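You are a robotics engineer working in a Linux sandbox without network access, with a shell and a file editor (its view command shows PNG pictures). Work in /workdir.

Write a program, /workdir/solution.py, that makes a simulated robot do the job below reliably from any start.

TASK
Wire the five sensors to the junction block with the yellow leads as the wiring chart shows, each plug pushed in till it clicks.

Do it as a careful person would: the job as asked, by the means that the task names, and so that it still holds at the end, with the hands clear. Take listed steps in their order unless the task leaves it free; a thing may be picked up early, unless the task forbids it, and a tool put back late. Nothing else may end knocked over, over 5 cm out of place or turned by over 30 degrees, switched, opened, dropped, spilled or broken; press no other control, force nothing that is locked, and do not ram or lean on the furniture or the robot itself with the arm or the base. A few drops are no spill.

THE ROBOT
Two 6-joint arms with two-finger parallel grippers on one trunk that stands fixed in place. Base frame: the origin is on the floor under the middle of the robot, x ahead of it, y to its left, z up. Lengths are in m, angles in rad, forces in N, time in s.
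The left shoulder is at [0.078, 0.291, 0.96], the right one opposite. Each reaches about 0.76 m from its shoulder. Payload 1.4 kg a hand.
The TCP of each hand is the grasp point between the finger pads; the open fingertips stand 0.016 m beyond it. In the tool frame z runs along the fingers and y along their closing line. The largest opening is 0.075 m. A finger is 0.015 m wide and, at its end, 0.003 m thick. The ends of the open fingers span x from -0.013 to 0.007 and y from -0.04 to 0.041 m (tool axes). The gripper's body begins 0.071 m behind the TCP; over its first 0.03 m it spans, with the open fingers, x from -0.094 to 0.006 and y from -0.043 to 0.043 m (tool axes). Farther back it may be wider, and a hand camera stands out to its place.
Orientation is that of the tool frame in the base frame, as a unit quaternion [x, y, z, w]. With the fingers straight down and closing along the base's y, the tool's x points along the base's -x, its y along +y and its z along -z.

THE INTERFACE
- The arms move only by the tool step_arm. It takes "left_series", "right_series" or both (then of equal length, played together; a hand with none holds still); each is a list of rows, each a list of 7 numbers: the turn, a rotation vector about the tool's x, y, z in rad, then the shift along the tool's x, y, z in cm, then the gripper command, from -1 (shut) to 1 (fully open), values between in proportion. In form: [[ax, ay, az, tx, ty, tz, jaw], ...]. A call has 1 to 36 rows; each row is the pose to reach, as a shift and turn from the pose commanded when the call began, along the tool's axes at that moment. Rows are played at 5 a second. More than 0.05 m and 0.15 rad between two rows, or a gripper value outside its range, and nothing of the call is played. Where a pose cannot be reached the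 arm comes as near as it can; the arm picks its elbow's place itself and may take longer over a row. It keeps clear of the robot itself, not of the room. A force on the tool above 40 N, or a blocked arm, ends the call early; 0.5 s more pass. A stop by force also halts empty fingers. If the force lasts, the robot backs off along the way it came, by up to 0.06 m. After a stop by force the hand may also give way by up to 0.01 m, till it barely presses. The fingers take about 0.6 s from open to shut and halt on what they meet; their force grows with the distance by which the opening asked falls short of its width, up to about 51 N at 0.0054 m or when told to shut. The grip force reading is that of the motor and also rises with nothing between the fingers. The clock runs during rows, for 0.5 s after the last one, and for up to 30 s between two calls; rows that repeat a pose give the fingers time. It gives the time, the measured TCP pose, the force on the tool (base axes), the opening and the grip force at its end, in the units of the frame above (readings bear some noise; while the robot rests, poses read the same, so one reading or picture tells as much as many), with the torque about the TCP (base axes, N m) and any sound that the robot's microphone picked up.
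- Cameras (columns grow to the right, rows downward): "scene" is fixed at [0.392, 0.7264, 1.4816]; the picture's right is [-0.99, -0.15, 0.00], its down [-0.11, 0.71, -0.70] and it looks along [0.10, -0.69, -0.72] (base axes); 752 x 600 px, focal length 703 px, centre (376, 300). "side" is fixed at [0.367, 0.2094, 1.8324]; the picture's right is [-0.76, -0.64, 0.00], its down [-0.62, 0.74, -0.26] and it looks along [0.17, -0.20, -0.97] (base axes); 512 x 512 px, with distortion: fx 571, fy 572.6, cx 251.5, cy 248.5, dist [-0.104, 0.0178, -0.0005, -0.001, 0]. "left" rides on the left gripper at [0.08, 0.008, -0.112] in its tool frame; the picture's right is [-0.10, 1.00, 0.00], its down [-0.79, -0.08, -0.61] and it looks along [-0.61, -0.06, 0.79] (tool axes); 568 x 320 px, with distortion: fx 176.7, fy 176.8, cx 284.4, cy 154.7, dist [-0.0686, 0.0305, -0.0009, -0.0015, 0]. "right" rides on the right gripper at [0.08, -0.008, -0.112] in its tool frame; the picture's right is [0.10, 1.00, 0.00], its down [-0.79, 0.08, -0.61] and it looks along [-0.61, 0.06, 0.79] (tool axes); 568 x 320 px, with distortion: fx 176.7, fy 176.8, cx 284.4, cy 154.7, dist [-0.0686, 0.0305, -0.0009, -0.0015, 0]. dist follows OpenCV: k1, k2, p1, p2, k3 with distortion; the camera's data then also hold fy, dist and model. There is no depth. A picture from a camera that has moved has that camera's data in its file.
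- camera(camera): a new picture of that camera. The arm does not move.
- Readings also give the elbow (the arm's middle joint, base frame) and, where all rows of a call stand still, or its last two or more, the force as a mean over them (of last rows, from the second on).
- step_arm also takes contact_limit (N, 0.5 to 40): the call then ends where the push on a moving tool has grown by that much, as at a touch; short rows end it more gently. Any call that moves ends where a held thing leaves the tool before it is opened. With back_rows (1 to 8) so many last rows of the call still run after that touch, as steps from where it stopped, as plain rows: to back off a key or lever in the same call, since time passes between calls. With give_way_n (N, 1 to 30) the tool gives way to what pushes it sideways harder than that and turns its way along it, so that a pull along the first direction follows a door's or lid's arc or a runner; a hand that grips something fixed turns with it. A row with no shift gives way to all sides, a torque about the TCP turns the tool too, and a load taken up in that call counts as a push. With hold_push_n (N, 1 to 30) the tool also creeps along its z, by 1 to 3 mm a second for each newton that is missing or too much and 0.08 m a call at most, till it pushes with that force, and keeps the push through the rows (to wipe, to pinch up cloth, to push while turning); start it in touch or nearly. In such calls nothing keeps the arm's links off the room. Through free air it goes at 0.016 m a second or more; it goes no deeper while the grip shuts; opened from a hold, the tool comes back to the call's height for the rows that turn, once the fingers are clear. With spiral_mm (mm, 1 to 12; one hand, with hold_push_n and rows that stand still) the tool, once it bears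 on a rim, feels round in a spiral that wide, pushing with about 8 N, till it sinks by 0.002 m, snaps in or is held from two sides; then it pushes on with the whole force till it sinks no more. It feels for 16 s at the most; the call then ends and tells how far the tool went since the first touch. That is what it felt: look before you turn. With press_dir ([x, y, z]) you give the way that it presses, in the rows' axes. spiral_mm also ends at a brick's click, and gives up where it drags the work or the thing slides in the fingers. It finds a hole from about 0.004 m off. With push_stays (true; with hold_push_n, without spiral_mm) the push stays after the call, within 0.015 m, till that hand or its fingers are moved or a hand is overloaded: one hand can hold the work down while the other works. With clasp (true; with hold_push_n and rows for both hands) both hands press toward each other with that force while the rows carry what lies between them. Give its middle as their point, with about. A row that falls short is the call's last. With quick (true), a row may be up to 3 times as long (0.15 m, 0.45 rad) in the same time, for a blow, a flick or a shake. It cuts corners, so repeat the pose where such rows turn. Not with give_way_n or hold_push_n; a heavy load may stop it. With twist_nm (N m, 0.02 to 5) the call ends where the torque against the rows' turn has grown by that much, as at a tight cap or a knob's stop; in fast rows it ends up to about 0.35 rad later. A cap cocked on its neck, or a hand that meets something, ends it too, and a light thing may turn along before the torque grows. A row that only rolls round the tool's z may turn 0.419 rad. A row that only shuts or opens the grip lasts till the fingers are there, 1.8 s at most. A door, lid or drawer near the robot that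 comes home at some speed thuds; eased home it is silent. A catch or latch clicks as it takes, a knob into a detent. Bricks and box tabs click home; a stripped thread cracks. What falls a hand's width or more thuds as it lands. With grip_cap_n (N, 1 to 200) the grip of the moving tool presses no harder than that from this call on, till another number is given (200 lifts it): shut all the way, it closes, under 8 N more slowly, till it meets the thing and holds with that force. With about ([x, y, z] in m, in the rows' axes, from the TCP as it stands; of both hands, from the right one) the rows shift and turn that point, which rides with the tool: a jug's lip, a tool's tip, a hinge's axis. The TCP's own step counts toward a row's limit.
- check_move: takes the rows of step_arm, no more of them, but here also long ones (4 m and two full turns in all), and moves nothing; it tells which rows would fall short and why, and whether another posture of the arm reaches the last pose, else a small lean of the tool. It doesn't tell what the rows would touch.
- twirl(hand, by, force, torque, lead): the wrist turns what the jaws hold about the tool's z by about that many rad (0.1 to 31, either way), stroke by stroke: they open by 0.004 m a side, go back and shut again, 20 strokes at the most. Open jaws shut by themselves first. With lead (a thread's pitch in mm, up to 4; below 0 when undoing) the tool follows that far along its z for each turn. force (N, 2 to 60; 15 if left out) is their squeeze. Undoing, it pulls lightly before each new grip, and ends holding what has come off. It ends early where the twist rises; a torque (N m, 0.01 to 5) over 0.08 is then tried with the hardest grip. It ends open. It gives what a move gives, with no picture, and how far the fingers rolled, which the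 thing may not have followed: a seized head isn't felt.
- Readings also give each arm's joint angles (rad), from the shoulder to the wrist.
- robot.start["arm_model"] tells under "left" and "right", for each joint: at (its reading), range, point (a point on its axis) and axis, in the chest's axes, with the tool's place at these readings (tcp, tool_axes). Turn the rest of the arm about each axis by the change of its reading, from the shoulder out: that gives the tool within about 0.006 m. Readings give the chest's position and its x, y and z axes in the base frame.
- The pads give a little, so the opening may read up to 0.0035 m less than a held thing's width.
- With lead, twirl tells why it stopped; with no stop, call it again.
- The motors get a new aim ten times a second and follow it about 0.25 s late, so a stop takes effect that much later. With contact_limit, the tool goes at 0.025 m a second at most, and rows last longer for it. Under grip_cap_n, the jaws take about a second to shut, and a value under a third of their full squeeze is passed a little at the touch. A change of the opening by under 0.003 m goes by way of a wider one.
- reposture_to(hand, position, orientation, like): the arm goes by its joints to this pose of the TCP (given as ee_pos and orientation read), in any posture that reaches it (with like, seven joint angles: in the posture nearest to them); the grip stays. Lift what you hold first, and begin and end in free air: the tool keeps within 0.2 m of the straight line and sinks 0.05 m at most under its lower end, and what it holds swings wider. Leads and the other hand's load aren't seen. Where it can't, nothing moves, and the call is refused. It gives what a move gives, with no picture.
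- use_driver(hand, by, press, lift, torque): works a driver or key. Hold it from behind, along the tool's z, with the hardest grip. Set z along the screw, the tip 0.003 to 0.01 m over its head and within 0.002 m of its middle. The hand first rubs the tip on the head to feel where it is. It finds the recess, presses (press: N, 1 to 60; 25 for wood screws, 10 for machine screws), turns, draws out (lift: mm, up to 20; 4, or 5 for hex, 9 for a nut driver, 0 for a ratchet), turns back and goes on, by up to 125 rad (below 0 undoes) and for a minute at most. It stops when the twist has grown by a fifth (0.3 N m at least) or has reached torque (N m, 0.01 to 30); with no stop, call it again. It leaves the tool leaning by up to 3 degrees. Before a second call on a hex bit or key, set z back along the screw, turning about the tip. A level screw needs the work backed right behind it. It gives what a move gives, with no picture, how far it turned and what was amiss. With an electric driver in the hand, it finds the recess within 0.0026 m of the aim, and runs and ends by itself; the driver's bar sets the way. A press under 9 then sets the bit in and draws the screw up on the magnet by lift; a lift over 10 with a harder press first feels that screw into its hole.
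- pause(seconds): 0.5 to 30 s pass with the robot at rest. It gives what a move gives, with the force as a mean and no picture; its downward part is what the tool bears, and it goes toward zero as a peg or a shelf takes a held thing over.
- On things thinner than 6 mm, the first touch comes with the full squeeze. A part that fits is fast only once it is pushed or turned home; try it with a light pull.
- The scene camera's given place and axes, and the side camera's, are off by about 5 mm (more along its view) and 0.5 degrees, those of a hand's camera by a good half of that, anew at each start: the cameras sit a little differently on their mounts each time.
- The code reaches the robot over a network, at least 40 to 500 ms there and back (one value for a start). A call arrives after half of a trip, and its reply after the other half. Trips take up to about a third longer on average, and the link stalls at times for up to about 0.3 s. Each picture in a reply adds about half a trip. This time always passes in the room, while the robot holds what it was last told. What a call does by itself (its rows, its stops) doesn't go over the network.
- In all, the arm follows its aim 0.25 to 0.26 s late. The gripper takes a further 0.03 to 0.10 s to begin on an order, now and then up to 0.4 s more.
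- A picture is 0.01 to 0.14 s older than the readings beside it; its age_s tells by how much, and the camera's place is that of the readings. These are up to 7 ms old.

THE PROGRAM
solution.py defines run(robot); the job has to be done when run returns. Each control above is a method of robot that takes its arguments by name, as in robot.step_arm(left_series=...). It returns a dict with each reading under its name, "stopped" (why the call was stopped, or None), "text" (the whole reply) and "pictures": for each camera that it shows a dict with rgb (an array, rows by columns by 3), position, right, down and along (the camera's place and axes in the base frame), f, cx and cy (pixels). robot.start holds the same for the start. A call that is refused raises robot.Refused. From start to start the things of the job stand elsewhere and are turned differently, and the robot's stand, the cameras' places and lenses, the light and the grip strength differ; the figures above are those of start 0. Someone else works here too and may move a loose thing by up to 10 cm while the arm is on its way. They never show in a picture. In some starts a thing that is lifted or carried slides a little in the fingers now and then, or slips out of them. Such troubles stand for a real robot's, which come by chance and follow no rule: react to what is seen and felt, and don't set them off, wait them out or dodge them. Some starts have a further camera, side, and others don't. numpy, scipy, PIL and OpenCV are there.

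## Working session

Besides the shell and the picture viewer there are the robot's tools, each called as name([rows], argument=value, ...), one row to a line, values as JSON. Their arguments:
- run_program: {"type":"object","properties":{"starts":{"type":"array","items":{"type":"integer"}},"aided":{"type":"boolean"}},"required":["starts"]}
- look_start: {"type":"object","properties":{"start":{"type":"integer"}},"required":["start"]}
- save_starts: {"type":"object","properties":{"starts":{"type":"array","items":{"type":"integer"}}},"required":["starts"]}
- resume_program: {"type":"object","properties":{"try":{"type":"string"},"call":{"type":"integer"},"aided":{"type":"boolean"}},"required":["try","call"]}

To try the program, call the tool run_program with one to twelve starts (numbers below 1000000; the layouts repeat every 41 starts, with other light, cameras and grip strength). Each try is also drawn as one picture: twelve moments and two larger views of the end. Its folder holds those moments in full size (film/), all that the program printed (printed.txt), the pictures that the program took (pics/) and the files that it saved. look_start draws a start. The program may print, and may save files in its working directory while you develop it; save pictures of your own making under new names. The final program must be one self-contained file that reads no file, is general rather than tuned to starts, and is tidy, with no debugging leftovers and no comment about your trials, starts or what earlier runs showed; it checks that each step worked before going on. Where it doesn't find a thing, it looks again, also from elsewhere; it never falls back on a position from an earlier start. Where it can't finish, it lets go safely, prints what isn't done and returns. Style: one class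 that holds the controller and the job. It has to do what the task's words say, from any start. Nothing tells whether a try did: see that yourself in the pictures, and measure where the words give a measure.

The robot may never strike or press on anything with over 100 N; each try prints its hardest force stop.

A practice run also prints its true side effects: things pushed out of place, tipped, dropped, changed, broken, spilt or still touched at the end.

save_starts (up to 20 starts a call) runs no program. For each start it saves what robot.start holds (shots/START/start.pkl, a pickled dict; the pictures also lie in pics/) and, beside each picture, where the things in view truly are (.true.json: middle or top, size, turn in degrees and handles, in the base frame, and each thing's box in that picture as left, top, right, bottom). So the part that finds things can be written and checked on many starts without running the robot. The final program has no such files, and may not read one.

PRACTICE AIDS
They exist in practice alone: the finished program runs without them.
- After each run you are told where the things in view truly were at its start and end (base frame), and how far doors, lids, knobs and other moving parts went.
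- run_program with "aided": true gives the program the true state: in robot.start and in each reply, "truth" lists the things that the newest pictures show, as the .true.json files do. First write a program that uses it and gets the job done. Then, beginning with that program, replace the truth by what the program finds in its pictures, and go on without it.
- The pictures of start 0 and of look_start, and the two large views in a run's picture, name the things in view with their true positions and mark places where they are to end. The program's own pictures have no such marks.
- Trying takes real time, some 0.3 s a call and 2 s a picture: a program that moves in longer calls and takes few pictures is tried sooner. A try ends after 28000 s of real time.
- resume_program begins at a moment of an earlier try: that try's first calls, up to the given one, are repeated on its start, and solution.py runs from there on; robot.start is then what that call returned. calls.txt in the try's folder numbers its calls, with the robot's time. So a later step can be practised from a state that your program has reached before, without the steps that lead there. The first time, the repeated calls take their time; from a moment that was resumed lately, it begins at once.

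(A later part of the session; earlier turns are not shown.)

View /workdir/tmp/m.png

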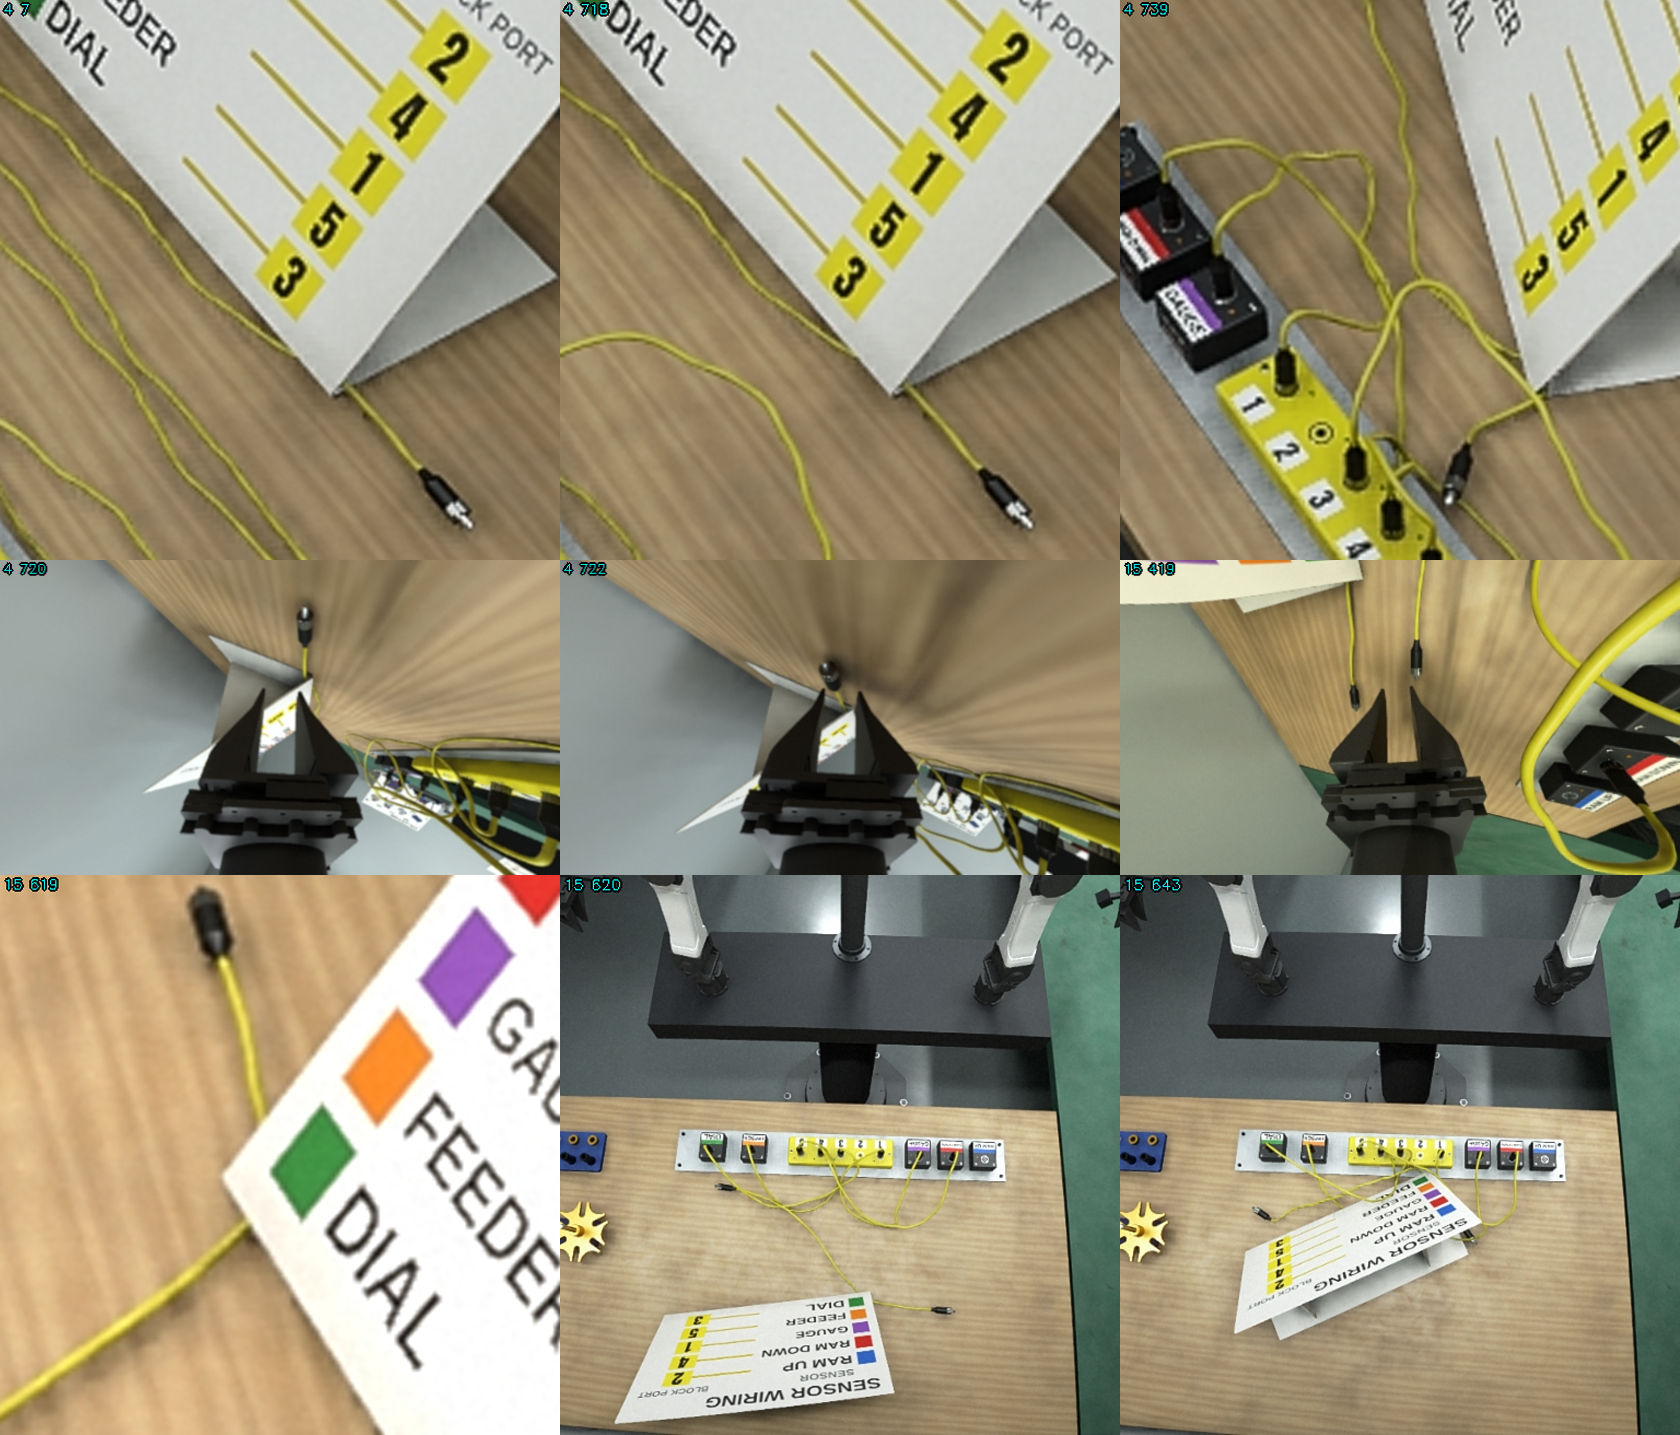

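```bash
cd /workdir && wc -l src/*.py && cat build.sh final.sh && cat dev/sol_job.py && cat src/00_head.py src/10_kin.py
```

```text
  187 src/00_head.py
   95 src/10_kin.py
   65 src/15_clear.py
  146 src/20_move.py
  238 src/30_plate.py
   65 src/35_chart.py
  136 src/40_plug.py
   68 src/45_held.py
  284 src/50_hand.py
  128 src/60_survey.py
  273 src/70_job.py
 1685 total
#!/bin/bash
cd /workdir && cat src/[0-9]*.py > dev/wiring.py
#!/bin/bash
# the self-contained program
cd /workdir && cat src/[0-9]*.py | grep -v -E '#DEV$|view.support = ' > final.py
python -m pyflakes final.py 2>/dev/null; awk 'length>100{print FILENAME": "FNR" too long"}' final.py; grep -n -E 'self\.(p|report|err)\(|truth|at_mouth' final.py; python -c "import final"; wc -l final.py
import sys; sys.path.insert(0,'/workdir/dev')
from lab import *
def job(w):
    if w.plate is None: w.work()
    else: w.wire()
    w.p('END',sorted(w.seated))
run=guarded(job)
"""Wire five sensors to the junction block as the wiring chart shows."""
import contextlib
import functools
import itertools
from types import SimpleNamespace as Record

import cv2
import numpy as np
from scipy.optimize import least_squares, linear_sum_assignment
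from scipy.spatial.transform import Rotation

HANDS = {"left": 1, "right": -1}
UP = np.array([0.0, 0.0, 1.0])
MM = 0.001

COLOURS = {"blue": (35, 90, 195), "red": (195, 35, 40), "purple": (135, 70, 185),
           "orange": (240, 120, 30), "green": (35, 135, 65), "yellow": (215, 205, 35),
           "white": (235, 235, 235), "dark": (50, 50, 53), "steel": (160, 165, 170),
           "wood": (175, 145, 105)}
YELLOW, WHITE, DARK, STEEL, WOOD = range(5, 10)

# The mounting plate in mm, from the mouth of the middle port: x away from the labels, y along it.
# The sensors bear stripes of the first five colours. WALLS are spots on the far faces.
PORT_Y = (84, 42, 0, -42, -84)
SENSOR_Y = (305, 235, 165, -185, -275)
SENSOR_X, SENSOR_Z, PLATE_Z, TABLE_Z = 2, 8, -26, -32
SOCKETS = np.array([(0, y, 0) for y in PORT_Y] + [(SENSOR_X, y, SENSOR_Z) for y in SENSOR_Y]) * MM
PORTS, SENSORS = range(5), range(5, 10)
WALLS = np.array([(22.2, y, -23) for y in PORT_Y] + [(19.7, y, -19) for y in SENSOR_Y]) * MM
NAMES = [f"port {p + 1}" for p in PORTS] + [f"the {c} sensor" for c in list(COLOURS)[:YELLOW]]

# The chart in mm, from the middle of its foot: x to the right, y up the leaning card.
CARD, CARD_LEAN = np.array([(-210, 0, -150, 210, 300, 0)]) * MM, np.radians(30)
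SQUARE_X, DIGIT_X, ROW_Y = -178, 136, (32, 75, 118, 161, 204)
DIGITS = (((-3, 8), (1, 12), (1, -12)),
          ((-6, 5), (-5, 10), (0, 12), (5, 10), (5, 5), (-5, -9), (-5, -12), (5, -12)),
          ((-6, 7), (-4, 11), (0, 12), (5, 10), (5, 4), (0, 1), (6, -2), (5, -10), (0, -12),
           (-5, -10), (-6, -5)),
          ((3, -12), (3, 12), (0, 12), (-7, -7), (7, -7)),
          ((5, 12), (-5, 12), (-5, 1), (0, 4), (6, 1), (5, -10), (0, -12), (-5, -10), (-6, -6)))

# A plug from its tip back, in mm: where each part begins and ends, its radius and its look.
BLACK, METAL, CABLE = range(3)
PLUG = ((0, 10, 2.2, METAL), (10, 19, 6.3, METAL), (19, 40.5, 5.8, BLACK), (40.5, 51, 3.1, BLACK),
        (51, 59, 2, CABLE))
PLUG_RADIUS, PIN_RADIUS, CABLE_RADIUS, LEAD = 0.0065, 0.0022, 0.002, 0.504
PIN, WAIST, GRIP, TAIL = 0.010, 0.028, 0.033, 0.051

# The hand in its tool frame.
FINGER_APEX = np.array([0.006, 0.0387, 0.0145])
FINGER = np.array([(7, 0, 15), (-4, 0, 15), (7, 3, 15), (7, 0, -60), (7, 30, -50),
                   (-94, 0, -50)]) * MM
AJAR, PINCH, CRUISE = 0.022, 0.0075, 0.16
LIGHT, GENTLE, FIRM = 3, 6, 200

# The trunk and the arms' pedestals as boxes, from the chest.
TRUNK = np.array([(-0.2, -0.44, -0.2, 0.16, 0.44, -0.097), (0, 0.25, -0.2, 0.11, 0.35, 0.04),
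                  (0, -0.35, -0.2, 0.11, -0.25, 0.04)])
JOINT_STIFFNESS = np.array([80, 80, 80, 12, 12, 12])
JOINT_LAG = np.array([0.005, 0.012, 0.009, 0.010, 0.009, 0.007])

# What is calibrated for each arm, and the spread expected of it.
BASE, OFFSET, SAG, MOUNT, LOCAL = (slice(0, 3), slice(3, 9), slice(9, 13), slice(13, 19),
                                   slice(19, 25))
SPREAD = np.r_[[0.012] * 3, 0.015, 0.01, 0.015, 0.035, 0.025, 0.05, [0.008] * 4,
               [0.003] * 3, [0.007] * 3, [0.0012] * 3, [0.004] * 3]


def unit(v):
    v = np.asarray(v, float)
    return v / np.maximum(np.linalg.norm(v, axis=-1, keepdims=True), 1e-12)


def distance(a, b):
    return np.linalg.norm(np.subtract(a, b), axis=-1)


def turn(v):
    return Rotation.from_rotvec(v).as_matrix()


def pose(rotation, position):
    matrix = np.eye(4)
    matrix[:3, :3], matrix[:3, 3] = rotation, position
    return matrix


def axes(z, x):
    """The rotation with this z axis and its x axis nearest to x."""
    z = unit(z)
    x = unit(np.asarray(x, float) - np.dot(x, z) * z)
    return np.column_stack([x, np.cross(z, x), z])


def nudge(v):
    """A pose from a shift and a rotation vector."""
    return pose(turn(v[3:]), v[:3])


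def between(a, b):
    """The shift and rotation vector that lead from pose a to pose b, in a's axes."""
    step = np.linalg.inv(a) @ b
    return np.r_[step[:3, 3], Rotation.from_matrix(step[:3, :3]).as_rotvec()]


def apply(matrix, points):
    return np.asarray(points, float) @ matrix[:3, :3].T + matrix[:3, 3]


def shifted(matrix, by):
    return pose(matrix[:3, :3], matrix[:3, 3] + by)


def gap(points, boxes):
    """The distance of each point from each box (low corner, high corner); negative inside."""
    out = np.maximum(boxes[:, :3] - points[:, None], points[:, None] - boxes[:, 3:])
    return np.linalg.norm(np.maximum(out, 0), axis=2) + np.minimum(out.max(2), 0)


def project(view, points, place=None):
    """Pixels of world points; what lies behind the camera lands far outside the picture."""
    place = view.pose if place is None else place
    local = (np.asarray(points, float) - place[:3, 3]) @ place[:3, :3]
    depth = np.maximum(local[..., 2], 1e-5)
    x, y = np.clip(local[..., 0] / depth, -3, 3), np.clip(local[..., 1] / depth, -3, 3)
    k1, k2, p1, p2, k3 = view.dist
    r = x * x + y * y
    gain = 1 + r * (k1 + r * (k2 + r * k3))
    u = x * gain + 2 * p1 * x * y + p2 * (r + 2 * x * x)
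    v = y * gain + p1 * (r + 2 * y * y) + 2 * p2 * x * y
    return np.stack([view.K[0, 0] * u + view.K[0, 2], view.K[1, 1] * v + view.K[1, 2]], -1)


def sight(view, pixels):
    """Unit directions of pixels in the world."""
    pixels = np.asarray(pixels, float)
    flat = cv2.undistortPointsIter(pixels.reshape(-1, 1, 2), view.K, view.dist, None, None,
                                   (3, 30, 1e-8)).reshape(-1, 2)
    rays = np.c_[flat, np.ones(len(flat))] @ view.pose[:3, :3].T
    return unit(rays).reshape(pixels.shape[:-1] + (3,))


def at_height(view, pixels, z):
    rays, eye = sight(view, pixels), view.pose[:3, 3]
    return eye + rays * (z - eye[2]) / np.minimum(rays[..., 2:], -1e-3)


def sample(image, pixels, outside=0.0):
    """The image at a 2-D array of pixels."""
    pixels = np.clip(pixels, -10, 5000).astype(np.float32)
    return cv2.remap(image, pixels[..., 0], pixels[..., 1], cv2.INTER_LINEAR,
                     borderValue=(outside,) * 4)


def blur(image, sigma):
    return cv2.GaussianBlur(image, (0, 0), sigma)


def ramp(value, low, high):
    return np.clip((value - low) / (high - low), 0, 1)


class Wiring:
    """The controller of both arms and the wiring job."""

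    def __init__(self, robot):
        self.robot = robot
        self.reading = dict(robot.start)
        self.links = {hand: self.measure_links(hand) for hand in HANDS}
        self.error = {hand: np.zeros(len(SPREAD)) for hand in HANDS}
        self.doubt = {hand: np.diag(SPREAD ** 2) for hand in HANDS}
        self.aim = {hand: self.joints(hand) for hand in HANDS}
        self.load = {hand: np.zeros(6) for hand in HANDS}
        self.pull = {hand: np.zeros(6) for hand in HANDS}
        self.sounds = []
        self.fixed_at = dict(self.aim)
        self.jaw = {hand: 0.075 for hand in HANDS}
        self.pattern = self.plug_pattern()
        self.plate = None
        self.table = None
        self.chart = None
        self.cameras = {}
        self.empty = {}
        self.wiring = {}
        self.seated = set()
        self.wall_misses = np.zeros(len(WALLS))
        self.layout = None

    # ---------------------------------------------------------------- kinematics

    def measure_links(self, hand):
        """Link lengths and joint ranges, from the arm model turned to a square posture."""
        model = self.robot.start["arm_model"][hand]
        square = np.array([0, 0, 0, np.pi / 2, 0, np.pi / 2, 0])
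        chain, points, ranges = pose(np.eye(3), self.robot.start["chest position"]), [], []
        for joint, along in zip((0, 1, 3, 4, 5, 6), (2, 1, 1, 1, 2, 0)):
            point = apply(chain, model["point"][joint])
            axis = chain[:3, :3] @ unit(model["axis"][joint])
            rotation = turn(axis * (square[joint] - model["at"][joint]))
            chain = pose(rotation, point - rotation @ point) @ chain
            points.append(point)
            ranges.append(np.sort(np.sign(axis[along]) * (model["range"][joint] - square[joint])))
        ranges[-1] = ranges[-1] + (0.05, -0.05)  # The arm strays near the ends of its last joint.
        fore, tcp = points[3] - points[2], apply(chain, model["tcp"])
        return Record(foot=np.r_[points[0][:2], points[1][2]], shoulder=(points[1] - points[0])[0],
                      upper=(points[2] - points[1])[2], fore=np.hypot(fore[0], fore[2]),
                      bend=np.arctan2(fore[0], fore[2]), wrist=(points[4] - points[3])[0],
                      tool=np.array([points[5][2] - tcp[2], 0, tcp[0] - points[4][0]]),
                      ranges=np.array(ranges))

    def forward(self, hand, q):
        arm = self.links[hand]
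        fore, pitch = q[1] + q[2] + arm.bend, q[1] + q[2] + q[3]
        reach = (arm.shoulder + arm.upper * np.sin(q[1]) + arm.fore * np.sin(fore)
                 + arm.wrist * np.cos(pitch))
        height = arm.upper * np.cos(q[1]) + arm.fore * np.cos(fore) - arm.wrist * np.sin(pitch)
        a, b, c, d, e = turn([[0, 0, q[0]], [0, pitch, 0], [0, 0, q[4]], [q[5], 0, 0],
                              [0, np.pi / 2, 0]])
        rotation = a @ b @ c @ d @ e
        return pose(rotation, arm.foot + a @ [reach, 0, height] + rotation @ arm.tool)

    def inverse(self, hand, tool):
        """Joint angles for a pose; beyond reach the elbow's angle leaves its range."""
        arm = self.links[hand]
        centre = apply(tool, -arm.tool) - arm.foot
        swing = np.arctan2(centre[1], centre[0])
        m = turn([0, 0, -swing]) @ tool[:3, :3]
        pitch = np.arctan2(-m[2, 2], m[0, 2])
        reach = np.hypot(centre[0], centre[1]) - arm.shoulder - arm.wrist * np.cos(pitch)
        height = centre[2] + arm.wrist * np.sin(pitch)
        cosine = (reach ** 2 + height ** 2 - arm.upper ** 2 - arm.fore ** 2) / (
            2 * arm.upper * arm.fore)
        elbow = np.arccos(max(cosine, -1)) if cosine <= 1 else 1 - cosine
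        lean = np.arctan2(reach, height) - np.arctan2(arm.fore * np.sin(elbow),
                                                      arm.upper + arm.fore * np.cos(elbow))
        return np.array([swing, lean, elbow - arm.bend, pitch - lean - elbow + arm.bend,
                         np.arcsin(np.clip(m[1, 2], -1, 1)), np.arctan2(m[1, 0], m[1, 1])])

    def jacobian(self, hand, q, point):
        """How a point of the tool moves with each joint."""
        here = apply(self.forward(hand, q), point)
        return np.array([apply(self.forward(hand, q + 1e-5 * step), point) - here
                         for step in np.eye(6)]).T / 1e-5

    def margin(self, hand, q):
        """How far (rad) a posture is from the joints' ends and from a straight elbow."""
        arm = self.links[hand]
        return min((q - arm.ranges[:, 0]).min(), (arm.ranges[:, 1] - q).min(),
                   (q[2] + arm.bend - 0.2) / 2)

    def read_pose(self, hand):
        return pose(Rotation.from_quat(self.reading[hand + "_orientation"]).as_matrix(),
                    self.reading[hand + "_ee_pos"])

    def joints(self, hand):
        return self.inverse(hand, self.read_pose(hand))

    @staticmethod
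    def joint_error(q, error):
        pitch = q[1] + q[2] + q[3]
        load = [2 * np.sin(q[1]) - 1, np.cos(q[1] + q[2]) - 1, np.cos(pitch),
                np.sin(pitch) * np.sin(q[4])]
        return error[OFFSET] + np.r_[0, error[SAG] * load, 0]

    def kinship(self, hand, q):
        """How much of the error seen at the last camera fix still holds in posture q."""
        return np.exp(-np.linalg.norm(q - self.fixed_at[hand]) / 0.8)

    def tool(self, hand, q=None, error=None):
        """Where the tool truly is when the joints read q."""
        q = self.joints(hand) if q is None else q
        error = self.error[hand] if error is None else error
        arm = shifted(self.forward(hand, q + self.joint_error(q, error)), error[BASE])
        return arm @ nudge(error[LOCAL] * self.kinship(hand, q))

    def posture(self, hand, tool):
        """The joint readings at which the tool truly has this pose."""
        error = self.error[hand]
        tool = shifted(tool, -error[BASE])
        q = self.inverse(hand, tool) - error[OFFSET]
        tool = tool @ nudge(-error[LOCAL] * self.kinship(hand, q))
        return self.inverse(hand, tool) - self.joint_error(q, error)
```

```bash
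cd /workdir && cat src/15_clear.py src/20_move.py
```

```text
    # ----------------------------------------------------------------- clearance

    @staticmethod
    def fittings():
        """The plate, the block and the sensors as boxes in the plate's frame."""
        return np.array([(-55, -340, TABLE_Z, 35, 350, PLATE_Z), (-40, -110, TABLE_Z, 22, 110, 0)]
                        + [(-38, y - 25, TABLE_Z, 20, y + 25, SENSOR_Z) for y in SENSOR_Y]) * MM

    def obstacles(self):
        """The block, the sensors and the seated plugs as boxes in the plate's frame."""
        return np.vstack([self.fittings()[1:]] + [
            np.tile(SOCKETS[s], 2) + np.array([-5, -5, 0, 5, 5, 40]) * MM for s in self.seated])

    def on_plate(self, points):
        return apply(np.linalg.inv(self.plate), points)

    def ground(self, points):
        """The height of the table or the plate under each of these points."""
        low, high = self.fittings()[0].reshape(2, 3)
        points = self.on_plate(points)
        above_plate = ((points > low) & (points < high))[..., :2].all(-1)
        return self.table + (PLATE_Z - TABLE_Z) * MM * above_plate

    @staticmethod
    def hand_balls(opening):
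        """Balls that cover the fingers, the gripper and the camera: centres and radii."""
        balls = [(-44, 0, z, 33) for z in (-120, -150, -180, -205)]
        balls += [(87, 0, -125, 17), (55, 0, -132, 8), (20, 0, -138, 8)]
        for side in (1, -1):
            balls += [(x, 30 * side, -86, 17) for x in (-80, -44, -8)]
            for t in np.linspace(0.1, 1, 6):
                y = side * (opening / MM / 2 + 1.5 + 18 * t)
                balls += [(5 - 3 * t, y, 14 - 60 * t, 2 + 6 * t),
                          (-2 - 84 * t, y, 14 - 68 * t, 2 + 6 * t)]
        balls = np.array(balls) * MM
        return balls[:, :3], balls[:, 3]

    def room(self, hand, tool, push=None, point=None):
        """The hand's clearance (m) in a pose, where 0.1 rad to a joint's end counts as 1 cm."""
        aim = self.posture(hand, tool)
        if self.margin(hand, aim) < 0:
            return 0.1 * self.margin(hand, aim)
        room = 0.1 * self.margin(hand, aim)
        if push is not None:
            aim = aim + self.strain(hand, aim, push, point)
        centres, radii = self.hand_balls(AJAR)
        balls, chest = apply(tool, centres), self.robot.start["chest position"]
        boxes = [*self.obstacles(), (-1, -1, -1, 1, 1, TABLE_Z * MM - 0.008),
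                 (-0.1, -1, -1, 1, -0.5, 0.08)]
        gaps = [gap(self.on_plate(balls), np.array(boxes)), gap(balls - chest, TRUNK),
                gap(apply(self.forward(hand, aim), centres) - chest, TRUNK)]
        if self.chart is not None:
            gaps.append(gap(apply(np.linalg.inv(self.chart), balls), CARD) - 0.012)
        return min(room, 0.1 * self.margin(hand, aim), (np.hstack(gaps).min(1) - radii).min())

    def nearest_posture(self, hand, tool):
        """A posture within the joints' ranges that has the tool at or near this pose."""
        arm = self.links[hand]
        for _ in range(30):
            q = self.posture(hand, tool)
            if q[2] + arm.bend > 0.3:
                break
            tool = shifted(tool, 0.005 * unit((arm.foot - tool[:3, 3]) * [1, 1, 0]))
        return np.clip(q, arm.ranges[:, 0] + 0.03, arm.ranges[:, 1] - 0.03)

    # -------------------------------------------------------------------- motion

    def note(self, reply):
        self.reading = reply
        self.sounds += str(reply.get("heard", "")).replace(",", " ").split()
        return reply

    def force(self, hand):
        return np.array(self.reading.get(hand + "_mean force",
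                                         self.reading[hand + "_contact_force"]))

    def rows(self, hand, origin, postures):
        origin = self.forward(hand, origin)
        moves = [between(origin, self.forward(hand, q)) for q in postures]
        return {hand + "_series": [np.r_[m[3:], 100 * m[:3], self.jaw[hand] / 0.0375 - 1].tolist()
                                   for m in moves]}

    def relax(self, hand):
        """Command the arm to be where it is, so that its command is known again."""
        here = self.read_pose(hand)
        self.aim[hand] = self.joints(hand)
        self.load[hand] = self.pull[hand] = np.zeros(6)
        for away in (0, 0.005, 0.015):
            goal = shifted(here, [away, 0, away])
            try:
                self.note(self.robot.reposture_to(
                    hand=hand, position=goal[:3, 3].tolist(),
                    orientation=Rotation.from_matrix(goal[:3, :3]).as_quat().tolist(),
                    like=list(self.reading[hand + "_joint angles"])))
            except self.robot.Refused:
                continue
            self.aim[hand] = self.inverse(hand, goal)
            return

    def play(self, hand, postures, **options):
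        """Command these postures in turn, in steps short enough; True if all were played."""
        path = [self.aim[hand]]
        for goal in postures:
            start = path[-1]
            for count in itertools.count(1):
                steps = [start + (goal - start) * k / count for k in range(count + 1)]
                tools = [self.forward(hand, q) for q in steps]
                moves = np.array([between(a, b) for a, b in zip(tools, tools[1:])])
                if (np.linalg.norm(moves.reshape(-1, 2, 3), axis=2) < (0.04, 0.14)).all():
                    break
            path += steps[1:]
        for first in range(0, len(path) - 1, 36):
            part = path[first:first + 37]
            reply = self.note(self.robot.step_arm(**self.rows(hand, part[0], part[1:]), **options))
            self.aim[hand] = part[-1]
            if reply["stopped"] or "out of reach" in reply["text"]:
                self.relax(hand)
                return False
        return True

    def set_jaw(self, hand, opening, rows=2, **options):
        self.jaw[hand] = opening
        return self.play(hand, [self.aim[hand]] * rows, **options)

    @staticmethod
    def lag(q):
        """How far each joint trails its command through friction."""
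        return JOINT_LAG * [1, 0.55 + 1.1 * max(np.sin(q[1]), 0), 1, 1, 1, 1]

    def strain(self, hand, q, push, point):
        """How far the commands must lead the soft joints for a point of the tool to push so."""
        return self.jacobian(hand, q, point).T @ push / JOINT_STIFFNESS

    def glide(self, hand, goal, step=0.02, push=(0, 0, 0), point=(0, 0, 0), urge=2.0, **options):
        """Take the tool along a straight line, at its end pushing with a point of it.

        Each joint's command leads by its friction; a joint that fell short before leads by more,
        up to urge times as much.
        """
        q = self.joints(hand)
        start = self.tool(hand)
        move = between(start, goal)
        before = self.load[hand]
        after = self.pull[hand] + self.strain(hand, self.posture(hand, goal), push, point)
        count = int(np.ceil(max(np.linalg.norm(move[:3]) / step, np.linalg.norm(move[3:]) / 0.1,
                                np.abs(after - before).max() / 0.015, 1)))
        lead, path = self.aim[hand] - q - before, []
        for k in range(1, count + 1):
            ahead = self.posture(hand, start @ nudge(move * k / count))
            way, lag = np.sign(ahead - q), self.lag(ahead)
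            share = ramp(np.abs(ahead - q) * count, 0.0005, 0.002)
            lead = np.clip(lead + share * (way * np.maximum(way * lead, 0.7 * lag) - lead),
                           -urge * lag, urge * lag)
            path.append(ahead + lead + before + (after - before) * k / count)
            q = ahead
        self.load[hand] = after
        return self.play(hand, path + path[-1:], **options)

    def settle(self, hand, goal, point, within, tries=4):
        """Close in on a pose until a point of the tool is within these x, y, z bounds of it.

        With a plug in the hand, what the joints trail by beyond their friction is the pull of
        its cable, and is made up for.
        """
        for _ in range(tries):
            if (np.abs(apply(goal, point) - apply(self.tool(hand), point)) < within).all():
                break
            if self.holds_plug(hand):
                lag = self.lag(self.joints(hand))
                lead = self.aim[hand] - self.joints(hand) - self.load[hand]
                pull = self.pull[hand] + lead - np.clip(lead, -1.5 * lag, 1.5 * lag)
                self.load[hand] = self.pull[hand] = np.clip(pull, -7 * lag, 7 * lag)
            self.glide(hand, goal, 0.008)

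    def route(self, hand, goal, height):
        """Postures up to this height over the plate, across, and down."""
        first, last = self.joints(hand), self.nearest_posture(hand, goal)
        if self.parked(hand):
            first[0] = 0.6 * HANDS[hand]
        ends = np.array([self.tool(hand, first)[:3, 3], goal[:3, 3]])
        tops = np.c_[ends[:, :2], np.maximum(ends[:, 2], self.plate[2, 3] + height)]
        count = int(max(np.linalg.norm(tops[1] - tops[0]) / 0.035,
                        np.abs(last - first).max() / 0.12)) + 2
        rise, fall = ((tops - ends)[:, 2] / 0.035 + 2).astype(int)
        stations = [(0, p) for p in np.linspace(ends[0], tops[0], rise)[1:-1]]
        stations += zip(np.linspace(0, 1, count), np.linspace(*tops, count))
        stations += [(1, p) for p in np.linspace(tops[1], ends[1], fall)[1:-1]]
        path = []
        for share, place in stations:
            rotation = self.tool(hand, first + share * (last - first))[:3, :3]
            path.append(self.nearest_posture(hand, pose(rotation, place)))
        return path + [last]

    def travel(self, hand, goal, height=CRUISE):
        path = self.route(hand, goal, height)
        self.load[hand] = self.pull[hand] = np.zeros(6)
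        return self.play(hand, path + path[-1:])

    def parked(self, hand):
        return HANDS[hand] * self.joints(hand)[0] > 1.5

    def park(self, hand):
        """Swing an arm out to its side, clear of the other arm and of the cameras' views."""
        if self.parked(hand):
            return
        ahead, aside = (np.array([HANDS[hand] * swing, -0.1, 0.15, 1.35, 0, 0])
                        for swing in (0.6, 1.75))
        path = [ahead] if self.plate is None else self.route(hand, self.tool(hand, ahead), 0.2)
        self.load[hand] = self.pull[hand] = np.zeros(6)
        self.play(hand, path + [aside])
```

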